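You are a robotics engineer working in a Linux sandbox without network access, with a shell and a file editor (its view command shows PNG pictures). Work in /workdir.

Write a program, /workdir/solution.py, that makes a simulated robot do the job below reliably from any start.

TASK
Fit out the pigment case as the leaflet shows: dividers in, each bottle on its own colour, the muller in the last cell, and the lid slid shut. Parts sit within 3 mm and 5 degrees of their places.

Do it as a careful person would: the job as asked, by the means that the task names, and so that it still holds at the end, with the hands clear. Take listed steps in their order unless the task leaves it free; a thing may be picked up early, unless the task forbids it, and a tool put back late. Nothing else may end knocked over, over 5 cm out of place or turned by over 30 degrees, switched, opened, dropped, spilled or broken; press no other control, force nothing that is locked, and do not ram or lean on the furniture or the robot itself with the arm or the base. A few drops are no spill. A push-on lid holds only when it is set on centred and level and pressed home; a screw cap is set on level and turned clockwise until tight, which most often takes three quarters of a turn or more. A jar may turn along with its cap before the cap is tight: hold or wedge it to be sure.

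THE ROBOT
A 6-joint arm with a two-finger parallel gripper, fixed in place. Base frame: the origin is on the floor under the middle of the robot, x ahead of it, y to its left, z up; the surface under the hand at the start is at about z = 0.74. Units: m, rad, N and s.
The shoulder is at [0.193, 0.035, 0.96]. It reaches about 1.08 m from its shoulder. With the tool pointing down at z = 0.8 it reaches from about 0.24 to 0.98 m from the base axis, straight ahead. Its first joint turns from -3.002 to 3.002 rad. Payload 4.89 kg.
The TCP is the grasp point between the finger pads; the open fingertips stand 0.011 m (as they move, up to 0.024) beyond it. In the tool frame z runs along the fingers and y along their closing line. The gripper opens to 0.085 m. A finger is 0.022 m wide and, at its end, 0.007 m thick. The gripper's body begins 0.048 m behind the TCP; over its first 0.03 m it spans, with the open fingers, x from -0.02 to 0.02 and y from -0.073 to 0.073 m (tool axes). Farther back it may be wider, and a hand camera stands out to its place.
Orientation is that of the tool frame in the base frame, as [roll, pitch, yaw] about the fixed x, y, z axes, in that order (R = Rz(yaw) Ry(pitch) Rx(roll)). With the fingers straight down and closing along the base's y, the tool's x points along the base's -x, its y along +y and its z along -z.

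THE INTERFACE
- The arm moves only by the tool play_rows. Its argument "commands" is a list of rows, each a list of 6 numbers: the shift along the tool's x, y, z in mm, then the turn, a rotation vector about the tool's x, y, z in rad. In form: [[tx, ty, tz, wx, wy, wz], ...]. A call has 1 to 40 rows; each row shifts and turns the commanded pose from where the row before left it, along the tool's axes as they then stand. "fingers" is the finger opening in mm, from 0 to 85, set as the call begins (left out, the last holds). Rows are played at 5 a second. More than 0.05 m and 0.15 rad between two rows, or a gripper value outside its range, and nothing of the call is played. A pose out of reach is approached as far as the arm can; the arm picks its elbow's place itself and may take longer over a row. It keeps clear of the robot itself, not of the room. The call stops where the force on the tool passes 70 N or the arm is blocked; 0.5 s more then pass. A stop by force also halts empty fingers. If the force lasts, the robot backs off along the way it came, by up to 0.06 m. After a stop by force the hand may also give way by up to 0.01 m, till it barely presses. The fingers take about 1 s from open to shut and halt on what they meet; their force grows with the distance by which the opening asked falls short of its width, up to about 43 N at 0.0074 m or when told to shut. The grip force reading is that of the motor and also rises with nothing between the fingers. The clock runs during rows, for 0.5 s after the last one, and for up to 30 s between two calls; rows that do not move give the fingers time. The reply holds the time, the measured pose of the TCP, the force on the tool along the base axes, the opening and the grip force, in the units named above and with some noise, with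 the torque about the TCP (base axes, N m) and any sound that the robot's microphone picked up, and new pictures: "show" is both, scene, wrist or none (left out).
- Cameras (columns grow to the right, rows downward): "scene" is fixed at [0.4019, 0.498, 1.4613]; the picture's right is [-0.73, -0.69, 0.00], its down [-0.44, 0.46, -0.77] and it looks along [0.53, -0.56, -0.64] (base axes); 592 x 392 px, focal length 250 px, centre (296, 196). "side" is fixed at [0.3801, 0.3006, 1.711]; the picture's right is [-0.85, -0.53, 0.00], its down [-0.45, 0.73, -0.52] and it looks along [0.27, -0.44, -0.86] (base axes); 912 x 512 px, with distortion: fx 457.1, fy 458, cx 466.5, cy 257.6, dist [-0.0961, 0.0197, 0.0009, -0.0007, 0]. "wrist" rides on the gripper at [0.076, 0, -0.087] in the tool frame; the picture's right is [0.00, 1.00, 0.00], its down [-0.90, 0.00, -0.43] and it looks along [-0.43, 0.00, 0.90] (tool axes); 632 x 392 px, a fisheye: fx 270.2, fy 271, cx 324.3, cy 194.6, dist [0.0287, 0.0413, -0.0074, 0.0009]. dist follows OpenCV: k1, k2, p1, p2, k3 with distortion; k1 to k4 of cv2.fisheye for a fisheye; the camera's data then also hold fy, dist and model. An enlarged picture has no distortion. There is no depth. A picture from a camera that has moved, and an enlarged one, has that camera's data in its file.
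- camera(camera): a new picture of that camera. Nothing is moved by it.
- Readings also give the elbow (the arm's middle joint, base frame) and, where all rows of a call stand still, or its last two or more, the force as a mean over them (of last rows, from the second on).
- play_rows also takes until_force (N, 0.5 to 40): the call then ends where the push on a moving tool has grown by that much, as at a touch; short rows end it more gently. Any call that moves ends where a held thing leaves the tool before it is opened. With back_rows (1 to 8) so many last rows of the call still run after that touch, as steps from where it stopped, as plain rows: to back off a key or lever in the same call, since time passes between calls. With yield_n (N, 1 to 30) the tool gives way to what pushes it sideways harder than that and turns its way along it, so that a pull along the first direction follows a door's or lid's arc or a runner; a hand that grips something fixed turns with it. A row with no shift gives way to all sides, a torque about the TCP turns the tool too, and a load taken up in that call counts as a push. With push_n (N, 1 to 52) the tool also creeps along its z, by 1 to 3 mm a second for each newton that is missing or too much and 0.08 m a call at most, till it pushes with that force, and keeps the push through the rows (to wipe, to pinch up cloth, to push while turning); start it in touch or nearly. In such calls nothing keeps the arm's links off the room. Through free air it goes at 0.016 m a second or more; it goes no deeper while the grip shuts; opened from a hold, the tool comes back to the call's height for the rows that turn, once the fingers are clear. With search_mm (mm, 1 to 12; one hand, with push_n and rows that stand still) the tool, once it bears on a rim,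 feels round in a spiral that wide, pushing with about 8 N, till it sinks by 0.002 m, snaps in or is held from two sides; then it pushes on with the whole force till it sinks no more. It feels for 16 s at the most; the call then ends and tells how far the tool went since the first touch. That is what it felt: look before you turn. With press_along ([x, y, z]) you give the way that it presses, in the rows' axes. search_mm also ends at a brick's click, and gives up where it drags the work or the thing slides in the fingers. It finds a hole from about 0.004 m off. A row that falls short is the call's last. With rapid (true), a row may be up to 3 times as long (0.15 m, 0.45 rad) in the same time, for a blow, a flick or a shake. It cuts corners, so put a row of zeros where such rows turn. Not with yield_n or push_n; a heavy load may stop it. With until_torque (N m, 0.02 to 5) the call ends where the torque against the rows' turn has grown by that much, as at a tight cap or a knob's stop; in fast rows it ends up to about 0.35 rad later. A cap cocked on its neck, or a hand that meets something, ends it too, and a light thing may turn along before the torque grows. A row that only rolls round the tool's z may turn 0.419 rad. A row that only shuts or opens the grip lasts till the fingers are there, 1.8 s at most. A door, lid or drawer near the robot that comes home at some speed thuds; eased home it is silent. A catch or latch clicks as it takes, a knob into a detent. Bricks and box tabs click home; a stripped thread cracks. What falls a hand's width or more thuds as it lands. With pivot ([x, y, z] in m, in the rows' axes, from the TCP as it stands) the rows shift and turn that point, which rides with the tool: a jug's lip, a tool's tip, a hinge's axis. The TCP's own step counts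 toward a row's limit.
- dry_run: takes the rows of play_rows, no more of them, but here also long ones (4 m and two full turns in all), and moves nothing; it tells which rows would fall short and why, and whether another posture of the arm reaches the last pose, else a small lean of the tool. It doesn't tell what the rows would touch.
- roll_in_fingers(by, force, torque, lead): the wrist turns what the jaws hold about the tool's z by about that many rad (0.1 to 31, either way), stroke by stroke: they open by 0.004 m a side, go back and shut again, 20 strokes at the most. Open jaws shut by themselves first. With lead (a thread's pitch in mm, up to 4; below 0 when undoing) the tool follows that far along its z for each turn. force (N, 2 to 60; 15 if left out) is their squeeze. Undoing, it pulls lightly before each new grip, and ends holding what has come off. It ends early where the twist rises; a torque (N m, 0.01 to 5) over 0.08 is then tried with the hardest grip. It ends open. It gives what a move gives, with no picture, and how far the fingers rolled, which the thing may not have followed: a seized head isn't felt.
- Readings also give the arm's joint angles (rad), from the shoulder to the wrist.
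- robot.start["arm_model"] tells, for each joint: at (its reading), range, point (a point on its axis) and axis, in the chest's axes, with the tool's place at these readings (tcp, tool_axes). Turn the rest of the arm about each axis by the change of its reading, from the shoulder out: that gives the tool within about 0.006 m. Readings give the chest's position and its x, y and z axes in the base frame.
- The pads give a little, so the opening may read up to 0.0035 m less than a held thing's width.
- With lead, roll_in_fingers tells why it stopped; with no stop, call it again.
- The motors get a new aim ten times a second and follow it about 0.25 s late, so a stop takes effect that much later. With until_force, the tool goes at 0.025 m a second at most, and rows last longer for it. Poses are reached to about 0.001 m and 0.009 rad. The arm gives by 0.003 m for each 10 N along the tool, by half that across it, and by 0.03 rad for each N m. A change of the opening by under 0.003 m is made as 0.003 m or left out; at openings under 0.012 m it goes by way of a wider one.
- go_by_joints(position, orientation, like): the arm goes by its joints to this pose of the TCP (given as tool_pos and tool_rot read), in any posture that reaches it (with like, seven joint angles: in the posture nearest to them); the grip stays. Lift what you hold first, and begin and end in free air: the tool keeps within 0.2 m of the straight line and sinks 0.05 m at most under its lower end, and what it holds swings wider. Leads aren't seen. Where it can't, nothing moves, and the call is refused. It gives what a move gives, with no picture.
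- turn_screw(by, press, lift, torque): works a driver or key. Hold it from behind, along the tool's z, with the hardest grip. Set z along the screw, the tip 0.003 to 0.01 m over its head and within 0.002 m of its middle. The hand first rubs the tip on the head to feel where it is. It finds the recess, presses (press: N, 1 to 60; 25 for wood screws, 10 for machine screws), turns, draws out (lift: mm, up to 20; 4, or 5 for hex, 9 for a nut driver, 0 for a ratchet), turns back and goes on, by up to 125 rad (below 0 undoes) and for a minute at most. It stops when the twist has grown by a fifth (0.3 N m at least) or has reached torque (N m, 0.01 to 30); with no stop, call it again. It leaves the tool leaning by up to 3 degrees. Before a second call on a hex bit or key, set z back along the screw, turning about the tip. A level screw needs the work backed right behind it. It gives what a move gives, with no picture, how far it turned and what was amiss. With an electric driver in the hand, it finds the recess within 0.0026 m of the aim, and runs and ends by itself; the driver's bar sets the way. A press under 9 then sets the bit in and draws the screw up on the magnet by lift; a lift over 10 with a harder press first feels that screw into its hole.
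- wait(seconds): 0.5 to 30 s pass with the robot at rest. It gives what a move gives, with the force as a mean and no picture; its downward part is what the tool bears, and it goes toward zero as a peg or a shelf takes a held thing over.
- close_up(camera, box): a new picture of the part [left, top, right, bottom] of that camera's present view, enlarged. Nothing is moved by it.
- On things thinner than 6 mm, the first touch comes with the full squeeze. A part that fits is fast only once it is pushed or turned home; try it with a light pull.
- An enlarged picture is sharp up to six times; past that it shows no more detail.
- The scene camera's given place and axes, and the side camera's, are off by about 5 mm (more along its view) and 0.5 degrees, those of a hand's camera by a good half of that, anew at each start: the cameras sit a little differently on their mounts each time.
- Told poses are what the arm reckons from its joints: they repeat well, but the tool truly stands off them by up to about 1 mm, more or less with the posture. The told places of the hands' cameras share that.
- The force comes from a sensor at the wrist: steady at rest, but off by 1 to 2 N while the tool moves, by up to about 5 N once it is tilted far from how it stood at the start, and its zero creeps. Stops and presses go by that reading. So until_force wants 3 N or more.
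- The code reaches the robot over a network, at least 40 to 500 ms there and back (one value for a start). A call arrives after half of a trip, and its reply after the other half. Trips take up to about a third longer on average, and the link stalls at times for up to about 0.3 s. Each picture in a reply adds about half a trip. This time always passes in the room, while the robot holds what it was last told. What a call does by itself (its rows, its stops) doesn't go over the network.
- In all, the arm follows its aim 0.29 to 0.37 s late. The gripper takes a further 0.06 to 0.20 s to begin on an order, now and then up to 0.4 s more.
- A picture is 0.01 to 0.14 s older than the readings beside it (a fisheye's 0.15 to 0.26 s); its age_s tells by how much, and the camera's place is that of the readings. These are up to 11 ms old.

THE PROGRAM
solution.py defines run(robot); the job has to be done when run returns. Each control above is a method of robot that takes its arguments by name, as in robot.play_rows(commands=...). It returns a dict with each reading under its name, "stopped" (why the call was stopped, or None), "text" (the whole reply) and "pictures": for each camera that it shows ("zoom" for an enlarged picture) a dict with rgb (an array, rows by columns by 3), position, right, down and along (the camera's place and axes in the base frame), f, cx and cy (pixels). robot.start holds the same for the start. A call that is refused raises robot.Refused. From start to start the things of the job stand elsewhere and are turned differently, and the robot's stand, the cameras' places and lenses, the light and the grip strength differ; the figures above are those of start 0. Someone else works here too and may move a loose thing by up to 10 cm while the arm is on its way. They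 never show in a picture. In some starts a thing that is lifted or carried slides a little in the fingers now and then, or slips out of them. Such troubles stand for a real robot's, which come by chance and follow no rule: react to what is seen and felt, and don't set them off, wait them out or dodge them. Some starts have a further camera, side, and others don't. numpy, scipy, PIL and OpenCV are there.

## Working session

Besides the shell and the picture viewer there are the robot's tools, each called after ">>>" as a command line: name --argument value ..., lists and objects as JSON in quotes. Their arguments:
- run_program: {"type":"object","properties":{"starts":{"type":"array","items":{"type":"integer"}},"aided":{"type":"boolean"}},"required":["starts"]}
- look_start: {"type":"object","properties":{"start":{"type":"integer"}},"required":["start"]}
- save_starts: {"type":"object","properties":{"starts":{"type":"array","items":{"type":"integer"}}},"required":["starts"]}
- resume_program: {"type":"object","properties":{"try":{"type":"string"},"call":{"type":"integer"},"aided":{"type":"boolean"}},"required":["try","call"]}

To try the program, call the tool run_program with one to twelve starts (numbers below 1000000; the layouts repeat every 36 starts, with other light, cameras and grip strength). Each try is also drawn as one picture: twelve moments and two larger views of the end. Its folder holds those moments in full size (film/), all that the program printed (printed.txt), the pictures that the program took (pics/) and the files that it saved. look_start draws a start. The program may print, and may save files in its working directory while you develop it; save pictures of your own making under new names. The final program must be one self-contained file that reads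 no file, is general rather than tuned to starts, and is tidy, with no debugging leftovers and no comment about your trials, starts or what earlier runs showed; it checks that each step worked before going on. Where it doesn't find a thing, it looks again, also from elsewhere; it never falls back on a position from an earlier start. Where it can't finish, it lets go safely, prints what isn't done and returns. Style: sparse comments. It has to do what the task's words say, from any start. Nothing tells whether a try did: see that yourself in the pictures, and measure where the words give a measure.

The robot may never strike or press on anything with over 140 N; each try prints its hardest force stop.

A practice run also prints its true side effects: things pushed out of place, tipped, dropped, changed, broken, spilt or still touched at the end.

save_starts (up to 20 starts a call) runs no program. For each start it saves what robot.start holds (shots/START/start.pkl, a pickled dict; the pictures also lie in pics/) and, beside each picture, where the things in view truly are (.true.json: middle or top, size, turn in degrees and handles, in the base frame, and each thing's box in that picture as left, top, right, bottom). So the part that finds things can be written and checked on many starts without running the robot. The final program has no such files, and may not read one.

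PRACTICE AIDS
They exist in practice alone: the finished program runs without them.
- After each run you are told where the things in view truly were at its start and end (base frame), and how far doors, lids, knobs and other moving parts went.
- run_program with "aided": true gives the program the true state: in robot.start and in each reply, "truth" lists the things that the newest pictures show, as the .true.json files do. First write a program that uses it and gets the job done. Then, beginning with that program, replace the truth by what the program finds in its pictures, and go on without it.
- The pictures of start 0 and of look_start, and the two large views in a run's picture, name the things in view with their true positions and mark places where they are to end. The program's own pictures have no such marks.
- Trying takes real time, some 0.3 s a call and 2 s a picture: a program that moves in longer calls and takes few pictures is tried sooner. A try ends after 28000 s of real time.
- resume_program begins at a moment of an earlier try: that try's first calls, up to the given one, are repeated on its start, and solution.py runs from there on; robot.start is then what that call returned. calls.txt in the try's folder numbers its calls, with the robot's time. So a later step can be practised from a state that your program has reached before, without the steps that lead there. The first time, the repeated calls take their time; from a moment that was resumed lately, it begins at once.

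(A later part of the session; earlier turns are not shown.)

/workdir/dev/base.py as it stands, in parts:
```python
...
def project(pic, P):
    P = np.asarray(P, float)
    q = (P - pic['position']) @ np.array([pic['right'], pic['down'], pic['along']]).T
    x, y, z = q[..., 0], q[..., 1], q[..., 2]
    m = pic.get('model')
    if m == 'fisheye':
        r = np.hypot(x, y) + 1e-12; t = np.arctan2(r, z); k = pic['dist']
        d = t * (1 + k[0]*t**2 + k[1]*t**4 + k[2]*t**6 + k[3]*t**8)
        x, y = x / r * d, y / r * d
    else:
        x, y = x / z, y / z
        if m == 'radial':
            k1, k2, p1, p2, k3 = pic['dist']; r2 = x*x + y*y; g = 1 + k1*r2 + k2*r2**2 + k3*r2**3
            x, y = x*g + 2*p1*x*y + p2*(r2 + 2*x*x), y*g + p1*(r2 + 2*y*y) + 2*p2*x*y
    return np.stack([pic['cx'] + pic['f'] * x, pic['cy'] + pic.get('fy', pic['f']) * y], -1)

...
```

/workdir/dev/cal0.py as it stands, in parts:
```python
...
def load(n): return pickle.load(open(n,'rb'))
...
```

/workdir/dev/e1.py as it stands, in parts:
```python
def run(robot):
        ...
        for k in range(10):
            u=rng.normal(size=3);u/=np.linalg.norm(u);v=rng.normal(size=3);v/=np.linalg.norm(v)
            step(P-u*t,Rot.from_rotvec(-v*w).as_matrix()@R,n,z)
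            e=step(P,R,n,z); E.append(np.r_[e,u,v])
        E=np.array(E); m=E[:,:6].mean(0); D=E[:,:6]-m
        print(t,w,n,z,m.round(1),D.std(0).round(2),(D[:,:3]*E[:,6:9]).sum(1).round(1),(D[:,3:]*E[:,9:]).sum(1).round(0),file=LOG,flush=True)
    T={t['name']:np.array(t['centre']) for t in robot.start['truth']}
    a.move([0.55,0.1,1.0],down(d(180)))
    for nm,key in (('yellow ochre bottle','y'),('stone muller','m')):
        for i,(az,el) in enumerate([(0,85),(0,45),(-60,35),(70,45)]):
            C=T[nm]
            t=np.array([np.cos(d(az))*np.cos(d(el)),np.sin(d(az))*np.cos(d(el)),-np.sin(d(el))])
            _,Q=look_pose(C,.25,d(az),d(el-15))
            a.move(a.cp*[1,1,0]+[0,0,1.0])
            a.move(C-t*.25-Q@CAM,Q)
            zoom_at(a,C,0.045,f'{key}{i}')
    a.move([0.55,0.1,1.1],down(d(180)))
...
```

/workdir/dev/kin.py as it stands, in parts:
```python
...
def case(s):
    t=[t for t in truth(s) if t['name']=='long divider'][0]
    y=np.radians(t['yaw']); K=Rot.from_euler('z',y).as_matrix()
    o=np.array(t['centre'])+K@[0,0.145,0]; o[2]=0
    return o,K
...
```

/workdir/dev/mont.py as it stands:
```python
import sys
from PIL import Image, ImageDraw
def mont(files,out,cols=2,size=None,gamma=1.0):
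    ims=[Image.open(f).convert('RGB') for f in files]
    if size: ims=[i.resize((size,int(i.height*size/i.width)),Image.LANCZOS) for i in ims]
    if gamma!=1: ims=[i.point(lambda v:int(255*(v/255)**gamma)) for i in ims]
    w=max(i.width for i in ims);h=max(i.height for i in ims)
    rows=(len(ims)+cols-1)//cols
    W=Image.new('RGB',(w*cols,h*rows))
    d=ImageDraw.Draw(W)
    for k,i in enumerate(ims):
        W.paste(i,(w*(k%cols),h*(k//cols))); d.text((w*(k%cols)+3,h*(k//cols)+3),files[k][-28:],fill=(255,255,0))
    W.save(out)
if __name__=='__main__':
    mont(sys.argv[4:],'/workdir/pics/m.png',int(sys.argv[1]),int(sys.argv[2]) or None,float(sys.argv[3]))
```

```bash
cd /workdir; grep -v ^move runs/009_start4/log.txt; python3 dev/mont.py 3 500 0.6 runs/009_start4/gs*.png
```

```text
0.0015 0.015 1 0 [ 0.1 -0.5  0.5  1.7 -2.3 -0.2] [0.15 0.19 0.22 1.55 0.99 0.46] [-0.3  0.2  0.2 -0.3 -0.3  0.   0.  -0.1  0.1 -0.2] [-0. -3. -1. -3. -2.  0. -0.  0. -0. -1.]
0.003 0.03 1 0 [ 0.2 -0.5  0.3  2.   0.3  0. ] [0.29 0.18 0.25 2.7  1.71 2.34] [-0.1  0.1  0.5 -0.   0.  -0.2  0.1  0.2 -0.5 -0. ] [-2.  1. -2. -3. -7.  2.  3. -2. -1. -2.]
0.003 0.03 1 3 [ 0.1 -0.4 -0.   3.5 -0.6 -1. ] [0.23 0.25 0.27 1.41 1.55 1.91] [ 0.2  0.2  0.1 -0.3 -0.1  0.5  0.4 -0.  -0.2 -0.3] [-1. -3. -3. -1. -1.  1. -0. -3.  1.  1.]
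0.006 0.06 1 0 [-0.1 -0.6  0.1  0.5 -1.3  0. ] [0.24 0.17 0.23 1.21 1.69 2.25] [-0.1  0.1  0.4 -0.1  0.4  0.2 -0.4  0.3 -0.2 -0.1] [ 1. -4. -1. -1.  1.  0.  1. -2. -1.  2.]
0.02 0.14 1 0 [-0.4 -0.3 -0.1  0.9  0.  -0.9] [0.25 0.41 0.22 1.72 2.07 1.2 ] [-0.1 -0.9  0.5  0.1 -0.2  0.1 -0.4  0.1  0.3  0.1] [-2. -4. -4.  0. -1. -1.  1. -1. -1.  3.]
0.003 0.03 6 0 [-0.5 -0.1 -0.4  0.7 -0.  -0.3] [0.22 0.33 0.24 3.56 3.04 2.14] [ 0.1  0.1 -0.3 -0.5 -0.3 -0.5  0.8 -0.1  0.1  0.2] [-4. -6.  0. -2. -5. -5.  1.  1. -1. -2.]
0.003 0 1 0 [-0.7 -0.3 -0.3  2.1 -6.1 -0.3] [0.22 0.23 0.31 0.45 0.93 0.4 ] [-0.  -0.3  0.3 -0.2  0.3  0.2 -0.1 -0.2  0.1 -0.3] [ 0.  1.  1.  0.  1. -0.  1. -1.  0. -1.]
0 0.03 1 0 [-0.6 -0.2 -0.  -0.4  0.6  0.3] [0.09 0.18 0.18 0.72 1.62 1.25] [-0.1 -0.4  0.1 -0.2 -0.1  0.2  0.   0.   0.  -0.1] [-3.  2. -2. -0.  1. -1. -1.  0.  1.  3.]
```

View /workdir/pics/m.png

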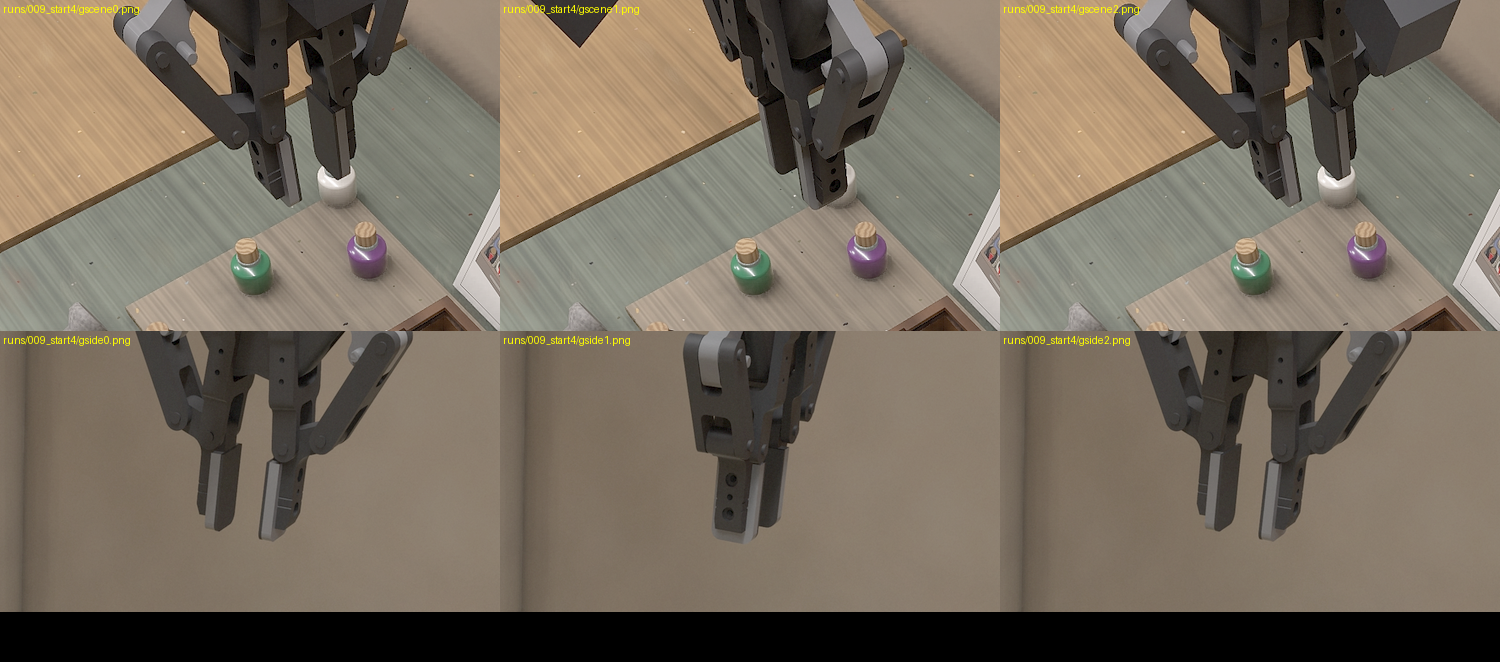

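```bash
cd /workdir; mkdir -p src; cat > src/a_geom.py <<'E'
"""Fits out the pigment case: dividers, bottles, muller, lid.

Poses are 4 x 4 matrices in the base frame. The case's own frame has its origin in the middle of
its floor, x toward the lid's mouth, y toward the leaflet and z up.
"""
import itertools

import cv2
import numpy as np
from scipy.optimize import least_squares
from scipy.spatial.transform import Rotation

MM = 0.001
DEG = np.pi / 180
X, Y, Z = np.eye(3)

# The kit, in the case's frame.
TABLE, BOARD, SILL, RIM = -0.020, -0.008, 0.0565, 0.068
INNER, OUTER = np.array([0.1035, 0.0505]), np.array([0.1145, 0.0615])
PITCH, DOT = 0.053, 0.017
CELLS = {name: np.array([(i % 4 - 1.5) * PITCH, (0.5 - i // 4) * PITCH, 0]) for i, name in enumerate(
    ["ultramarine", "malachite", "yellow ochre", "cinnabar",
     "vine black", "chalk white", "violet earth", "muller"])}
PAINT = {"ultramarine": (40, 55, 135), "malachite": (55, 120, 95), "yellow ochre": (175, 145, 65),
         "cinnabar": (155, 55, 55), "vine black": (55, 57, 60), "chalk white": (175, 178, 180),
         "violet earth": (105, 70, 130)}
FLOOR_PAINT, RIM_PAINT = (160, 145, 115), (95, 80, 75)


class Trouble(Exception):
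    """A step did not work."""


def shift(x=0.0, y=0.0, z=0.0):
    pose = np.eye(4)
    pose[:3, 3] = x, y, z
    return pose


def turn(vector):
    pose = np.eye(4)
    pose[:3, :3] = cv2.Rodrigues(np.asarray(vector, float))[0]
    return pose


def nudge(six):
    return shift(*six[:3]) @ turn(six[3:])


def rotvec(pose):
    return Rotation.from_matrix(pose[:3, :3]).as_rotvec()


def six_of(pose):
    return np.r_[pose[:3, 3], rotvec(pose)]


def inv(pose):
    out = np.eye(4)
    out[:3, :3] = pose[:3, :3].T
    out[:3, 3] = -pose[:3, :3].T @ pose[:3, 3]
    return out


def apply(pose, points):
    return np.asarray(points) @ pose[:3, :3].T + pose[:3, 3]


def placed(pose, position):
    out = pose.copy()
    out[:3, 3] = position
    return out


def norm(v):
    return np.linalg.norm(v, axis=-1)


def unit(v):
    return v / (norm(v)[..., None] + 1e-12)


def wrap(angle):
    return (angle + np.pi) % (2 * np.pi) - np.pi


def swing(a, b):
    """The shortest turn that takes the direction a to b."""
    axis = np.cross(a, b)
    return turn(unit(axis) * np.arctan2(norm(axis), a @ b))


def down(yaw):
    """The tool pointing straight down, with its camera on the side given by yaw."""
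    return turn(Z * yaw) @ np.diag([1.0, -1, -1, 1])


def box(x, y, z, pose=np.eye(4)):
    """A box from its spans: the pose of its middle and its half sizes."""
    spans = np.array([x, y, z], float)
    return pose @ shift(*spans.mean(1)), np.abs(spans[:, 1] - spans[:, 0]) / 2


def corners(block):
    return apply(block[0], np.array(list(itertools.product((-1, 1), repeat=3))) * block[1])


def distance(block, points):
    out = np.abs(apply(inv(block[0]), points)) - block[1]
    return norm(np.maximum(out, 0)) + np.minimum(out.max(-1), 0)


def fingertip(gap):
    """How far the fingertips stand beyond the TCP."""
    return np.sqrt(0.057 ** 2 - (gap / 2 - 0.006) ** 2) - 0.033


def hand_boxes(gap):
    """Fingers, links and body in the tool's frame; the camera comes last."""
    t, h = fingertip(gap), gap / 2
    half = [(0.011, (h, h + 0.0072), (t - 0.038, t)),
            (0.0075, (h + 0.007, h + 0.0138), (t - 0.04, t - 0.006)),
            (0.0138, (h, h + 0.015), (t - 0.06, t - 0.038)),
            (0.0138, (h + 0.013, h + 0.034), (t - 0.06, t - 0.045)),
            (0.02, (h, h / 2 + 0.05), (-0.055, t - 0.056))]
    boxes = [box((-x, x), np.multiply(y, side), z) for x, y, z in half for side in (-1, 1)]
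    return boxes + [box((-0.02, 0.02), (-0.073, 0.073), (-0.1, -0.048)),
                    box((-0.038, 0.038), (-0.038, 0.038), (-0.2, -0.078)),
                    box((-0.058, -0.03), (-0.025, 0.025), (-0.115, -0.062)),
                    box((0.06, 0.1), (-0.018, 0.018), (-0.118, -0.08))]
E
cat > src/b_view.py <<'E'


class View:
    """A picture of the hand's camera, with the place it was taken from."""

    def __init__(self, picture, tool, gap, mount):
        self.rgb = picture["rgb"].astype(np.float32)
        self.tone = np.log(cv2.GaussianBlur(self.rgb, (0, 0), 1.0) + 20)
        self.focal = np.array([picture["f"], picture.get("fy", picture["f"])])
        self.centre = np.array([picture["cx"], picture["cy"]]) - 0.5
        self.fisheye = picture["dist"] if picture.get("model") == "fisheye" else None
        axes = np.array([picture["right"], picture["down"], picture["along"]]).T
        self.told = shift(*picture["position"]) @ turn(Rotation.from_matrix(axes).as_rotvec())
        self.pose = self.told @ mount
        self.tool = tool
        self.free = np.ones(self.rgb.shape[:2], np.uint8)
        for block in hand_boxes(gap)[:11]:
            self.hide(apply(tool, corners((block[0], block[1] + 0.7 * MM))))

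    @property
    def eye(self):
        return self.pose[:3, 3]

    def project(self, points):
        q = apply(inv(self.pose), points)
        if self.fisheye is None:
            return self.centre + self.focal * q[..., :2] / np.maximum(q[..., 2:], MM)
        angle = np.arctan2(norm(q[..., :2]), q[..., 2])
        bent = angle * np.polyval([*self.fisheye[::-1], 1], angle ** 2)
        return self.centre + self.focal * unit(q[..., :2]) * bent[..., None]

    def hide(self, points):
        hull = cv2.convexHull(np.clip(self.project(points), -3e4, 3e4).round().astype(np.int32))
        cv2.fillConvexPoly(self.free, hull, 0)

    def shows(self, pixels):
        return sample(self.free, pixels, cv2.INTER_NEAREST, cv2.BORDER_CONSTANT) > 0

    def plan_view(self, frame, xs, ys):
        """The picture laid out on the plane z = 0 of a frame, and where that is seen."""
        gx, gy = np.meshgrid(xs, ys)
        pixels = self.project(apply(frame, np.dstack([gx, gy, 0 * gx])))
        return sample(cv2.GaussianBlur(self.rgb, (0, 0), 0.8), pixels), self.shows(pixels)

    def edges(self, points, tangents, reach):
        """For points on a model's edges: the normal of the sight plane through each, how far off
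        the picture's edge lies along that normal, and how strong it is (NaN where hidden)."""
        normals = unit(np.cross(points - self.eye, tangents))
        pixel = np.median(norm(points - self.eye)) / self.focal[0]
        step = max(pixel / 2, reach / 40)
        count = int(reach / step) + 4
        offsets = np.arange(-count, count + 1) * step
        line = points[:, None] + normals[:, None] * offsets[:, None]
        pixels = self.project(line)
        along = unit(self.project(points + tangents * MM) - pixels[:, count])[:, None]
        tone = np.mean([sample(self.tone, pixels + along * k) for k in (-2.5, 0, 2.5)], 0)
        slope = norm(tone[:, 4:] - tone[:, :-4])
        peak = np.zeros_like(slope, bool)
        peak[:, 1:-1] = (slope[:, 1:-1] >= slope[:, :-2]) & (slope[:, 1:-1] > slope[:, 2:])
        worth = peak * slope / (slope + 0.12) * np.exp(-0.5 * (offsets[2:-2] / (1.2 * reach)) ** 2)
        rows, best = np.arange(len(points)), np.clip(worth.argmax(1), 1, slope.shape[1] - 2)
        before, top, after = (slope[rows, best + k] for k in (-1, 0, 1))
        fine = np.clip(0.5 * (after - before) / (2 * top - before - after + 1e-9), -0.5, 0.5)
        seen = self.shows(pixels[:, [0, count, -1]]).all(1)
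        return normals, offsets[best + 2] + fine * step, np.where(seen, top * peak[rows, best], np.nan)


def sample(image, pixels, how=cv2.INTER_LINEAR, border=cv2.BORDER_REPLICATE):
    flat = pixels.reshape(-1, pixels.shape[-2], 2).astype(np.float32)
    return cv2.remap(image, flat, None, how, borderMode=border).reshape(pixels.shape[:-1] + image.shape[2:])


def fit(outline, pose, views, spread, reaches):
    """Draws a model onto the edges in the views.

    outline(eye) gives points and tangents of the edges seen from eye, in the model's frame, and
    spread how far the pose may be off (m, rad). Returns the pose and the share of edges found.
    """
    prior, stiffness, share = pose, np.diag(1 / np.square(spread)), 0.0
    for reach in reaches:
        rows, misses, strengths = [], [], []
        for view in views:
            points, tangents = outline(apply(inv(pose), view.eye))
            if len(points):
                normals, miss, strength = view.edges(apply(pose, points), tangents @ pose[:3, :3].T, reach * MM)
                normals, seen = normals @ pose[:3, :3], ~np.isnan(strength)
                rows += list(np.hstack([normals, np.cross(points, normals)])[seen])
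                misses += list(miss[seen])
                strengths += list(strength[seen])
        if len(rows) < 12:
            return pose, 0.0
        rows, misses = np.array(rows), np.array(misses)
        trust = np.clip((np.array(strengths) - 0.02) / 0.04, 0, 1)
        step, off = np.zeros(6), six_of(inv(prior) @ pose)
        for scale in np.array([1, 0.5, 0.3, 0.2, 0.2, 0.2]) * reach * MM:
            weight = trust / (1 + ((misses - rows @ step) / scale) ** 2) ** 2 / (2 * scale) ** 2
            step = np.linalg.solve((rows.T * weight) @ rows + stiffness, (rows.T * weight) @ misses - stiffness @ off)
        pose = pose @ nudge(step)
        share = float(np.mean(trust * (np.abs(misses - rows @ step) < 0.6 * MM)))
    return pose, share


def line(a, b, step=3 * MM):
    a, b = np.array(a, float), np.array(b, float)
    count = max(2, int(norm(b - a) / step))
    along = (np.arange(count)[:, None] + 0.5) / count
    return a + (b - a) * along, np.tile(unit(b - a), (count, 1))


def circle(centre, radius, count):
    angle = np.arange(count) * 2 * np.pi / count
    cos, sin = np.cos(angle), np.sin(angle)
    return centre + radius * np.c_[cos, sin, 0 * cos], np.c_[-sin, cos, 0 * cos]


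def rectangle(x, y, z, step=3 * MM):
    ring = [(x[0], y[0], z), (x[1], y[0], z), (x[1], y[1], z), (x[0], y[1], z)]
    return joined([line(ring[i - 1], ring[i], step) for i in range(4)])


def joined(parts):
    return tuple(np.concatenate(column) for column in zip(*parts))


def seen_in_case(points, eye):
    at_rim = points + (eye - points) * ((RIM - points[:, 2]) / (eye[2] - points[:, 2]))[:, None]
    return (np.abs(at_rim[:, :2]) < INNER - 3 * MM).all(1)


def rim_outline(eye):
    parts = []
    for (x, y), end in ((OUTER, OUTER[0]), (INNER, INNER[0])):
        parts += [line((-x, -y, RIM), (end, -y, RIM)), line((-x, y, RIM), (end, y, RIM)),
                  line((-x, -y, RIM), (-x, y, RIM))]
    return joined(parts)


def case_outline(eye):
    points, tangents = joined([circle(CELLS[name], DOT, 40) for name in PAINT])
    seen = seen_in_case(points, eye)
    return joined([(points[seen], tangents[seen]), rim_outline(eye)])


def case_likeness(view, pose):
    """How well the colours in a view agree with an empty case at this pose."""
    points, colours = [], []
    for name, cell in CELLS.items():
        points += [*circle(cell, 0.01, 6)[0], *circle(cell, 0.025, 6)[0]]
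        colours += [PAINT.get(name, FLOOR_PAINT)] * 6 + [FLOOR_PAINT] * 6
    seen = seen_in_case(np.array(points), apply(inv(pose), view.eye))
    x, y = (INNER + OUTER) / 2
    rim = rectangle((-x, x), (-y, y), RIM - 3 * MM, 0.025)[0]
    pixels = view.project(apply(pose, np.r_[np.array(points)[seen], rim]))
    shown = view.shows(pixels)
    if shown[:seen.sum()].sum() < 30:
        return 0.0
    want = np.log(np.r_[np.array(colours)[seen], [RIM_PAINT] * len(rim)][shown] + 20.0)
    got = sample(view.tone, pixels)[shown]
    want, got = (a - 0.6 * a.mean(1, keepdims=True) for a in (want, got))
    return float(unit((want - want.mean(0)).ravel()) @ unit((got - got.mean(0)).ravel()))


def chroma(rgb):
    tone = np.log(np.asarray(rgb, np.float32) + 8)
    return tone - tone.mean(-1, keepdims=True)


def spot_case(view, height):
    """The case's rough pose from its coloured dots, or None."""
    xs, ys = (view.eye[i] + np.arange(-0.6, 0.6, 0.003) for i in (0, 1))
    flat, seen = view.plan_view(shift(z=height), xs, ys)
    tint = chroma(flat) - chroma(np.median(flat[seen], 0))
    spots = []
    for name in ("ultramarine", "malachite", "yellow ochre", "cinnabar", "violet earth"):
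        want = chroma(PAINT[name])
        mask = seen & (unit(tint) @ unit(want) > 0.88) & (tint @ want > 0.55 * want @ want)
        _, _, stats, middles = cv2.connectedComponentsWithStats(mask.astype(np.uint8))
        spots += [(name, np.r_[np.array([xs[0], ys[0]]) + middle * 0.003, height])
                  for middle, area in zip(middles, stats[:, 4]) if 30 < area < 200]
    best, score = None, 0.7
    for (name_a, a), (name_b, b) in itertools.combinations(spots, 2):
        apart = CELLS[name_b] - CELLS[name_a]
        if name_a != name_b and abs(norm(b - a) - norm(apart)) < 0.012:
            yaw = np.arctan2(*(b - a)[1::-1]) - np.arctan2(*apart[1::-1])
            pose = shift(*(a + b) / 2) @ turn(Z * yaw) @ shift(*-(CELLS[name_a] + apart / 2))
            likeness = case_likeness(view, pose)
            if likeness > score:
                best, score = pose, likeness
    return best


def calibrate(views, case):
    """The camera's true seat on the hand and the case's pose, from views of the empty case."""
    sightings = []
    for view in views:
        pose, share = fit(case_outline, case, [view], [0.01] * 3 + [0.02] * 3, (9, 5, 2.5, 1.2, 1.2))
        if share > 0.55:
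            sightings.append((view.told, inv(view.pose) @ pose))
    if len(sightings) < max(4, len(views) - 2):
        raise Trouble("the case is not seen clearly")

    def moved(x):
        return case @ nudge(np.r_[x[6:9], 0, 0, x[9]])

    def errors(x):
        each = [six_of(inv(moved(x)) @ told @ nudge(x[:6]) @ seen) / [0.3, 0.3, 0.4, 2.5, 2.5, 1]
                for told, seen in sightings]
        return np.r_[np.ravel(each), x[:6] / [3, 3, 4, 6, 6, 6], x[8] / 1.5] / MM

    x = least_squares(errors, np.zeros(10), loss="soft_l1", f_scale=2, x_scale=MM).x
    return nudge(x[:6]), moved(x)
E
cat > dev/t1.py <<'E'
import pickle,sys,json,time
sys.path.insert(0,'/workdir/dev')
import kin
exec(open('src/a_geom.py').read()+open('src/b_view.py').read())
np.set_printoptions(suppress=True,linewidth=200,precision=2)
def true_case(s):
    o,K=kin.case(s); T=np.eye(4); T[:3,:3]=K; T[:3,3]=o+[0,0,.76]; return T
def pv(f,mount=np.eye(4),gap=0.085):
    p=pickle.load(open(f,'rb')); T=np.eye(4); T[:3,3],T[:3,:3]=p['tool']; return View(p,T,gap,mount)
if __name__=='__main__':
  for s in (4,8):
    K=true_case(s); vs=[pv(f'runs/008_start{s}/cz{i}.pkl') for i in range(15)]
    t=time.time(); m,c=calibrate(vs,K); print(time.time()-t,six_of(m)*1000,six_of(inv(K)@c)*1000)
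    for v in vs:
        v.pose=v.told@m
        p,sh=fit(case_outline,c,[v],[.01]*3+[.02]*3,(2.5,1.2,1.2)); print('  ',six_of(inv(c)@p)*1000,round(sh,2),round(case_likeness(v,c),2))
        v.pose=v.told
    for idx in ([1,2,4,6,9,13,14],[1,2,4,7,8,14]):
        m,c=calibrate([vs[i] for i in idx],K); print(six_of(m)*1000,six_of(inv(K)@c)*1000)
  out=[]
  for s in range(40):
    st=pickle.load(open(f'shots/{s}/start.pkl','rb')); T=shift(*st['tool_pos']); T[:3,:3]=Rotation.from_euler('xyz',st['tool_rot']).as_matrix()
    v=View(st['pictures']['wrist'],T,.085,np.eye(4)); c=spot_case(v,.76); K=true_case(s)
    out.append(f'{s}:{case_likeness(v,K):.2f}'+('' if c is None else str((six_of(inv(K)@c)*1000)[[0,1,5]].round(0))))
  print(' '.join(out))
E
python3 dev/t1.py
```

```text
0.40207338333129883 [-0.44  0.28 -0.6   4.91  2.04 -2.13] [-0.75  0.36 -0.03  0.    0.    1.25]
   [-0.11  0.07  0.08  0.43 -1.92 -0.86] 0.98 0.67
   [ 0.08  0.16 -0.22 -1.56 -0.93 -0.55] 0.97 0.68
   [-0.1   0.14 -0.23 -1.64  1.05  0.9 ] 0.96 0.69
   [ 0.31  0.2   0.15  1.53  0.53 -0.07] 0.98 0.68
   [-0.14  0.01 -0.34  1.67 -2.25 -0.62] 0.97 0.88
   [ 0.09  0.08 -0.01 -1.78 -2.41 -0.59] 0.95 0.65
   [-0.04 -0.19 -0.09 -0.36 -0.61 -0.66] 0.9 0.68
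   [-0.01 -0.07 -0.1   1.35 -0.5   1.48] 0.9 0.66
   [-0.26  0.03 -0.15  0.21 -1.36 -0.46] 0.92 0.9
   [ 0.06 -0.12  0.21  1.36  3.56  1.  ] 0.88 0.71
   [ 0.25  0.15  0.51 -2.65 -1.11  0.32] 0.93 0.66
   [ 0.01 -0.11  0.04 -1.08 -1.08  0.14] 0.93 0.69
   [-0.23 -0.4   0.03  0.88 -1.33  0.28] 0.87 0.69
   [ 0.13 -0.04 -0.02 -2.58 -3.84 -0.21] 0.9 0.68
   [-0.01  0.04  0.14 -1.39 -3.09  0.14] 0.9 0.69
[-0.25 -0.2  -0.82  3.07  1.22 -1.9 ] [-0.76  0.36 -0.14  0.    0.    0.58]
[-0.36  0.03 -0.46  4.37  1.51 -1.1 ] [-0.88  0.42 -0.41  0.    0.    0.22]
0.394909143447876 [-1.61 -2.93 -1.86  1.27 -0.62 -3.84] [-1.61  0.15  0.32  0.    0.   -3.08]
   [ 0.07 -0.19 -0.22 -0.49  1.13 -0.93] 0.99 0.68
   [ 0.08 -0.56 -0.85 -1.49  2.53 -0.4 ] 0.95 0.69
   [-0.12  0.4  -0.02  0.19  5.11  0.73] 0.95 0.68
   [-0.3   0.27  0.28  2.19  4.31 -0.21] 0.97 0.69
   [ 0.01  0.2  -0.34  3.13  2.35  0.37] 0.97 0.88
   [-0.02  0.03  0.04 -1.5   1.05 -0.74] 0.94 0.65
   [-0.01  0.12  0.32 -2.66  4.24  0.12] 0.89 0.69
   [-0.05 -0.08  0.25 -2.59  5.67  0.89] 0.87 0.67
   [ 0.17  0.45  0.13 -1.53  5.09  0.01] 0.91 0.9
   [-0.07 -0.43 -0.19 -1.72  9.94  0.76] 0.89 0.72
   [-0.22 -0.17  0.27 -4.48  9.08  1.  ] 0.94 0.66
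   [ 0.36  0.16 -0.09 -2.18  7.47 -0.23] 0.91 0.67
   [ 0.3  -0.38  0.27 -0.43  1.82 -0.11] 0.91 0.7
   [-0.21 -0.2  -0.37  0.29  5.06 -0.04] 0.92 0.68
   [ 0.04  0.33  0.28  1.87  6.34 -1.62] 0.89 0.7
[-1.38 -2.88 -1.87  1.54 -1.05 -4.19] [-1.69  0.13  0.19  0.    0.   -2.99]
[-1.63 -2.91 -2.09  0.49  0.58 -6.33] [-1.57  0.35  0.49  0.    0.   -0.32]
0:0.00 1:0.00 2:0.00 3:0.00 4:0.00 5:0.00 6:0.00 7:0.00 8:0.00 9:0.00 10:0.00 11:0.00 12:0.00[ 6. -3. -3.] 13:0.00 14:0.00 15:0.00 16:0.91[ 2.  3. -7.] 17:0.92[-1.  2. -2.] 18:0.59[ 3. -6. -2.] 19:0.84[-8.  1. -6.] 20:0.00[  1. -10. -16.] 21:0.00 22:0.54[-3. -8. -8.] 23:0.90[-5.  3.  4.] 24:0.00 25:0.00 26:0.00 27:0.95[ 0. -1. -3.] 28:0.00 29:0.00 30:0.00 31:0.91[-2.  5. 11.] 32:0.00 33:0.00 34:0.00 35:0.96[ 4. -0. -7.] 36:0.00 37:0.94[ -3.   4. -12.] 38:0.00 39:0.94[ 1. -3. -1.]
```

```bash
cd /workdir; cat > dev/t2.py <<'E'
exec(open('dev/t1.py').read().split("if __name__")[0])
for s in (4,8):
    K=true_case(s); vs=[pv(f'runs/008_start{s}/cz{i}.pkl') for i in range(15)]
    S=[(v.tool,inv(v.tool)@v.told,inv(v.pose)@fit(case_outline,K,[v],[.01]*3+[.02]*3,(9,5,2.5,1.2,1.2))[0]) for v in vs]
    for idx in (range(15),[1,2,4,6,9,13,14],[1,2,4,7,8,14],[0,5,7,8,10,14]):
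        def E(x): return np.array([six_of(inv(K@nudge(np.r_[x[6:9],0,0,x[9]]))@placed(turn([x[10],x[11],0])@T,T[:3,3])@c@nudge(x[:6])@seen) for T,c,seen in [S[i] for i in idx]])
        x=least_squares(lambda x:np.r_[(E(x)/[.3,.3,.4,2,2,1]).ravel(),x[:6]/[3,3,4,6,6,6],x[8]/1.5,x[10:]/5]/MM,np.zeros(12),x_scale=MM).x
        print(x*1000,E(x).std(0)*1000)
    print((np.array([six_of(inv(S[0][1])@c) for T,c,_ in S])*1000).std(0))
E
python3 dev/t2.py; python3 dev/mont.py 4 400 0.8 runs/009_start4/{y,m}[0-3].png  runs/008_start8/{cz0,cz6,f0}.png runs/009_start4/high.png
```

```text
[-0.35  0.18 -0.62  4.52  1.64 -2.27 -0.96  0.36 -0.03  1.2   1.27 -0.02] [0.13 0.17 0.2  1.5  1.66 0.66]
[-0.14 -0.21 -0.82  3.03  0.74 -1.92 -0.97  0.31 -0.13  0.34  1.14  0.25] [0.12 0.11 0.17 1.56 1.53 0.64]
[-0.19 -0.06 -0.48  4.13  0.77 -1.35 -1.14  0.42 -0.4   0.07  1.54 -0.02] [0.1  0.07 0.15 1.22 0.92 0.84]
[-0.36  0.18 -0.61  4.55  1.47 -1.87 -1.07  0.48  0.05  0.78  1.94 -0.46] [0.14 0.08 0.19 1.39 0.86 0.76]
[0.29 0.22 0.27 1.09 0.57 0.42]
[-2.09 -2.71 -1.86  1.87  1.84 -3.92 -0.72  0.21  0.34 -1.86 -5.45 -0.38] [0.11 0.29 0.29 1.41 1.82 0.84]
[-1.92 -2.93 -1.96  1.15  1.1  -3.56 -0.67  0.09  0.22 -2.32 -5.55  0.1 ] [0.14 0.33 0.33 1.49 2.03 0.8 ]
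[-2.15 -2.52 -2.07  1.38  2.58 -5.16 -0.65  0.26  0.55 -0.28 -5.4   0.53] [0.09 0.24 0.33 1.41 1.24 0.74]
[-2.2  -2.94 -1.52  1.53  1.86 -2.5  -0.83  0.3   0.06 -3.44 -4.98 -0.67] [0.07 0.22 0.28 1.42 1.07 0.96]
[0.23 0.2  0.18 1.46 1.07 0.85]
```

View /workdir/pics/m.png

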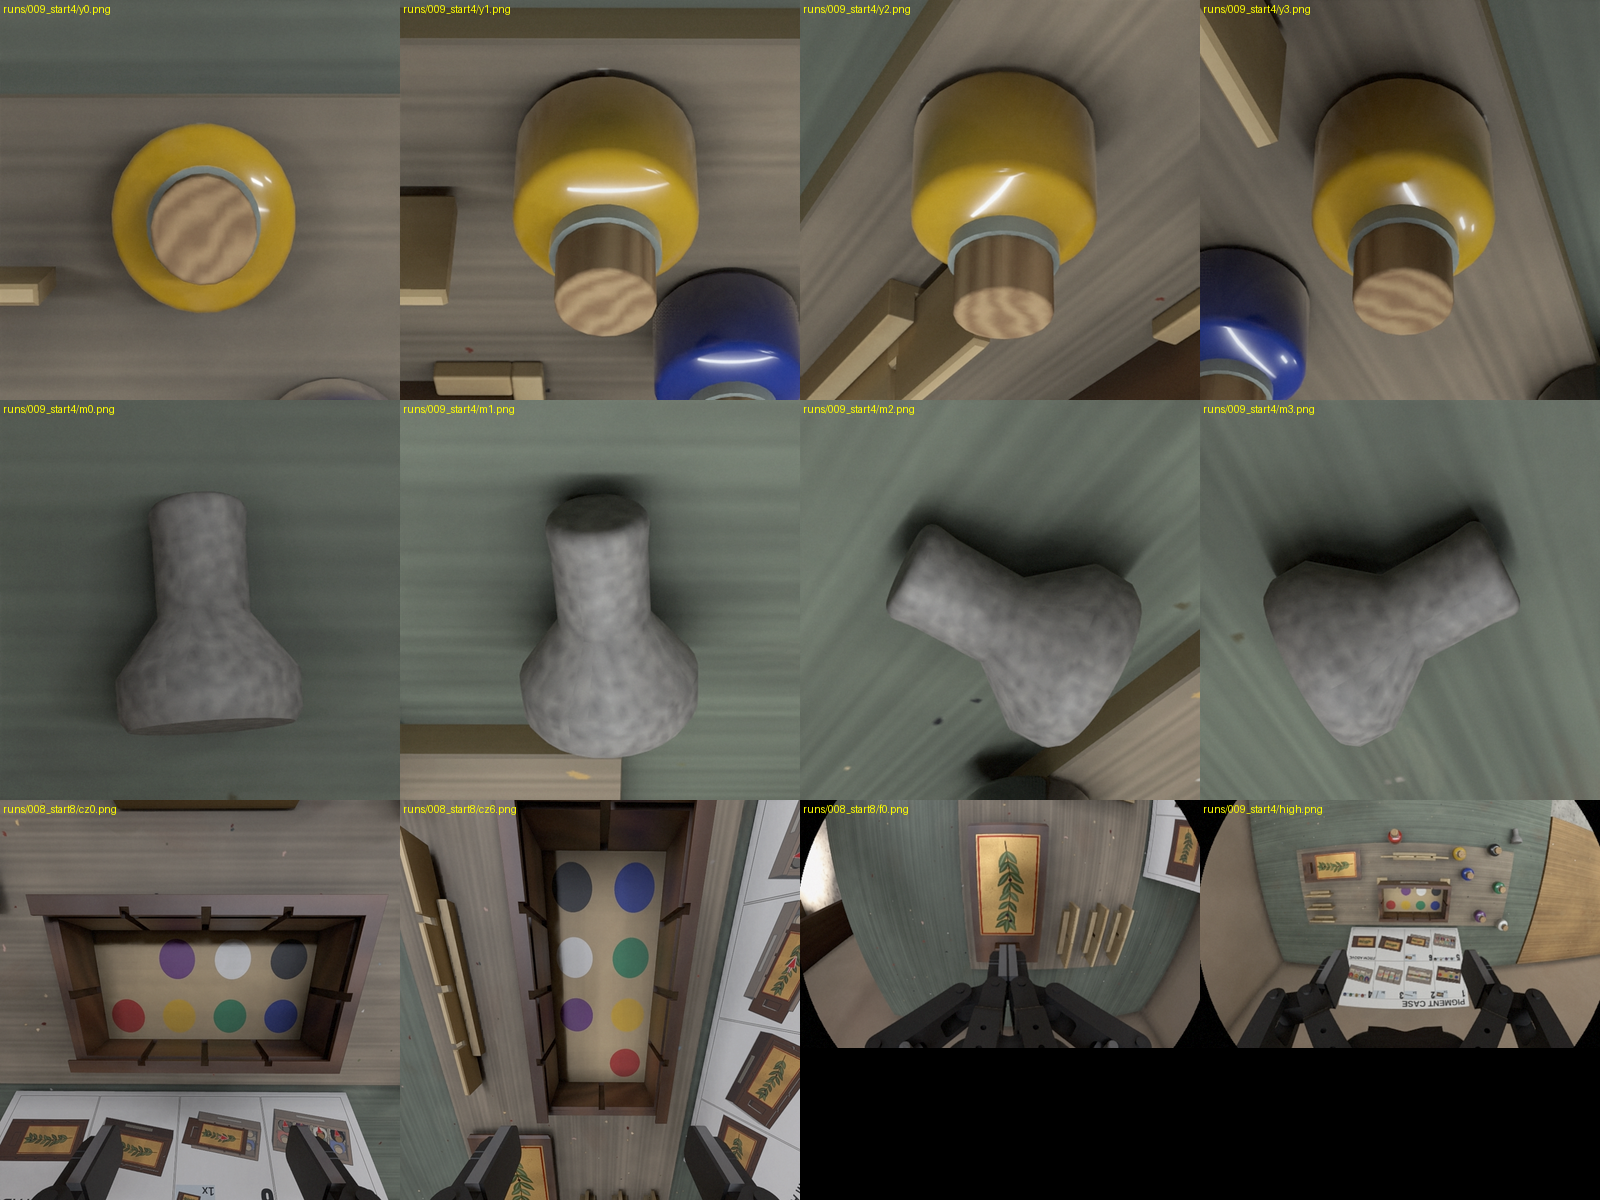

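```bash
cd /workdir; cat > src/c_turned.py <<'E'


class Turned:
    """A solid of revolution: the origin in the middle of its foot, z along its axis."""

    def __init__(self, profile, seams):
        self.radius, self.height = np.array(profile, float).T * MM
        self.seams = seams
        self.slope = unit(np.c_[np.diff(self.height), -np.diff(self.radius)])
        self.skin = np.concatenate([circle(Z * h, r, 16)[0] for r, h in zip(self.radius, self.height) if r])

    def unhidden(self, points, eye):
        ray = points[:, None] + unit(eye - points)[:, None] * np.arange(0.002, 0.05, 0.003)[:, None]
        width = np.interp(ray[..., 2], self.height + np.arange(len(self.height)) * 1e-9, self.radius, 0, 0)
        return (norm(ray[..., :2]) > width - 0.2 * MM).all(1)

    def outline(self, eye):
        away, bearing = np.hypot(*eye[:2]) + 1e-9, np.arctan2(eye[1], eye[0])
        lift = self.slope[:, 1] * (eye[2] - self.height[:-1]) - self.slope[:, 0] * self.radius[:-1]
        parts = []
        for i in range(1, len(self.radius) - 1):
            points, tangents = circle(Z * self.height[i], self.radius[i], int(self.radius[i] / 0.3 / MM))
            toward = points[:, :2] @ eye[:2] / self.radius[i]
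            below, above = (self.slope[k, 0] * toward + lift[k] > 0 for k in (i - 1, i))
            keep = below | above if i in self.seams else below ^ above
            parts.append((points[keep], tangents[keep]))
            if abs(lift[i]) < self.slope[i, 0] * away and self.height[i + 1] - self.height[i] > 3 * MM:
                for side in (-1, 1):
                    limb = turn(Z * (bearing + side * np.arccos(-lift[i] / self.slope[i, 0] / away)))[:3, 0]
                    a, b = (limb * self.radius[k] + Z * self.height[k] for k in (i, i + 1))
                    parts.append(line(a, b, 2 * MM / max(norm(np.cross(unit(b - a), unit(eye - a))), 0.1)))
        points, tangents = joined(parts)
        keep = self.unhidden(points, eye)
        return points[keep], tangents[keep]
E
cat > dev/t3.py <<'E'
exec(open('dev/t1.py').read().split("if __name__")[0]); exec(open('src/c_turned.py').read())
K=true_case(4); vs=[pv(f'runs/008_start4/cz{i}.pkl') for i in range(15)]; m,c=calibrate(vs,K)
def overlay(v,pts,name,g=.7):
    im=(255*(v.rgb/255)**g).astype(np.uint8)[...,::-1].copy()
    for u in v.project(pts): cv2.circle(im,tuple(int(q) for q in np.clip(u*16,-1e6,1e6)),16,(255,0,255),-1,cv2.LINE_AA,4)
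    cv2.imwrite(name,im)
for key,mk,x,seams,pose in (('y',lambda x:[(0,0),(x[0],0),(x[1],x[2]),(x[1],x[3]),(x[4],x[5]),(x[6],x[7]),(x[6],x[8]),(x[9],x[8]),(x[10],x[11]),(x[12],52),(0,52)],[20.5,22,2,27,20,30,12.5,33.5,37.5,11,11,51,10],(7,),shift(.538,-.024,.752)),
   ('m',lambda x:[(0,0),(x[0],0),(x[1],x[2]),(x[3],x[4]),(x[5],x[6]),(x[7],x[8]),(x[9],52),(0,52)],[21,22,5,20,12,10,25,11,50,9.5],(),shift(.449,.195,.757)@turn(Y*-106*DEG)@shift(z=-.026))):
    V=[pv(f'runs/009_start4/{key}{i}.pkl',m) for i in range(4)]; x=np.array(x,float)
    def cost(x,pose):
        S=Turned(mk(x),seams); e=[]
        for v in V:
            p,t=S.outline(apply(inv(pose),v.eye)); n,mi,st=v.edges(apply(pose,p),t@pose[:3,:3].T,.002); e+=list(mi[st>.03])
        return np.mean(np.log1p((np.array(e)/.0003)**2))
    pose,sh=fit(Turned(mk(x),seams).outline,pose,V,[.005]*3+[.1,.1,1e-4],(5,3,2,1))
    for st in (1,1,.5,.5,.5,.25,.25,.25):
        for i in range(len(x)):
            x=min([x+np.eye(len(x))[i]*d for d in (0,-st,st)],key=lambda y:cost(y,pose))
        pose,sh=fit(Turned(mk(x),seams).outline,pose,V,[.005]*3+[.1,.1,1e-4],(2,1))
    print([tuple(float(a) for a in q) for q in mk(x)],sh,cost(x,pose),apply(pose,Z*.026)*1000,np.arccos(pose[2,2])/DEG)
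    for i in (0,1,2): overlay(V[i],apply(pose,Turned(mk(x),seams).outline(apply(inv(pose),V[i].eye))[0]),f'pics/o{key}{i}.png')
def wire(b):
    C=corners(b); return np.concatenate([line(C[i],C[j],.002)[0] for i in range(8) for j in range(i) if bin(i^j).count('1')==1])
for i,f in enumerate(['006_start2/gside','007_start2/g22w','009_start4/gside0']):
    v=pv(f'runs/{f}.pkl',gap=.022); overlay(v,apply(v.tool,np.concatenate([wire(b) for b in hand_boxes(.022)[:11 if i==1 else 99]])),f'pics/og{i}.png',.5)
v=pv('runs/009_start4/high.pkl',m)
fl,_=v.plan_view(c@shift(z=TABLE),np.arange(-.8,1.0,.003),np.arange(.6,-.7,-.003)); fl=fl.astype(np.uint8)[...,::-1].copy()
for t in np.arange(-.8,1,.2): fl[::4,int((t+.8)/.003)]=255
for t in np.arange(.6,-.7,-.2): fl[int((.6-t)/.003),::4]=255
cv2.imwrite('pics/ot.png',fl)
K2=true_case(2)
leaf=box((-.18,.24),(-.002,.002),(0,.28),shift(0,.124,TABLE)@turn(-X*20*DEG))
v=pv('runs/004_start2/leaf1.pkl'); overlay(v,apply(K2,wire(leaf)),'pics/ol1.png')
st=pickle.load(open('shots/8/start.pkl','rb')); v=View(st['pictures']['scene'],np.eye(4),.085,np.eye(4)); overlay(v,apply(true_case(8),wire(leaf)[::6]),'pics/ol2.png')
E
python3 dev/t3.py;  python3 dev/mont.py 4 480 1 pics/o{y0,y1,m0,m2,g0,g1,g2,t,l1,l2}.png
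```

```text
[(0.0, 0.0), (20.5, 0.0), (22.0, 2.0), (22.0, 25.25), (19.0, 30.0), (11.25, 34.25), (11.25, 36.75), (11.25, 36.75), (11.25, 50.75), (8.75, 52.0), (0.0, 52.0)] 0.9960211515426636 0.2875547997788265 [538.24 -23.43 779.04] 0.054007015631834944
[(0.0, 0.0), (20.25, 0.0), (22.0, 4.75), (21.75, 12.25), (11.0, 26.0), (11.25, 50.25), (8.5, 52.0), (0.0, 52.0)] 0.9826793670654297 0.28735940769844676 [448.87 195.   757.21] 105.91782476800662<string>:163: RuntimeWarning: invalid value encountered in cast
Traceback (most recent call last):
  File "/workdir/dev/t3.py", line 25, in <module>
    v=pv(f'runs/{f}.pkl',gap=.022); overlay(v,apply(v.tool,np.concatenate([wire(b) for b in hand_boxes(.022)[:11 if i==1 else 99]])),f'pics/og{i}.png',.5)
                                    ~~~~~~~^^^^^^^^^^^^^^^^^^^^^^^^^^^^^^^^^^^^^^^^^^^^^^^^^^^^^^^^^^^^^^^^^^^^^^^^^^^^^^^^^^^^^^^^^^^^^^^^^^^^^^^^^^^^^^^
  File "/workdir/dev/t3.py", line 5, in overlay
    for u in v.project(pts): cv2.circle(im,tuple(int(q) for q in np.clip(u*16,-1e6,1e6)),16,(255,0,255),-1,cv2.LINE_AA,4)
                                           ~~~~~^^^^^^^^^^^^^^^^^^^^^^^^^^^^^^^^^^^^^^^^
  File "/workdir/dev/t3.py", line 5, in <genexpr>
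    for u in v.project(pts): cv2.circle(im,tuple(int(q) for q in np.clip(u*16,-1e6,1e6)),16,(255,0,255),-1,cv2.LINE_AA,4)
                                                 ~~~^^^
ValueError: cannot convert float NaN to integer
Traceback (most recent call last):
  File "/workdir/dev/mont.py", line 15, in <module>
    mont(sys.argv[4:],'/workdir/pics/m.png',int(sys.argv[1]),int(sys.argv[2]) or None,float(sys.argv[3]))
    ~~~~^^^^^^^^^^^^^^^^^^^^^^^^^^^^^^^^^^^^^^^^^^^^^^^^^^^^^^^^^^^^^^^^^^^^^^^^^^^^^^^^^^^^^^^^^^^^^^^^^
  File "/workdir/dev/mont.py", line 4, in mont
    ims=[Image.open(f).convert('RGB') for f in files]
         ~~~~~~~~~~^^^
FileNotFoundError: [Errno 2] No such file or directory: 'pics/og0.png'
```

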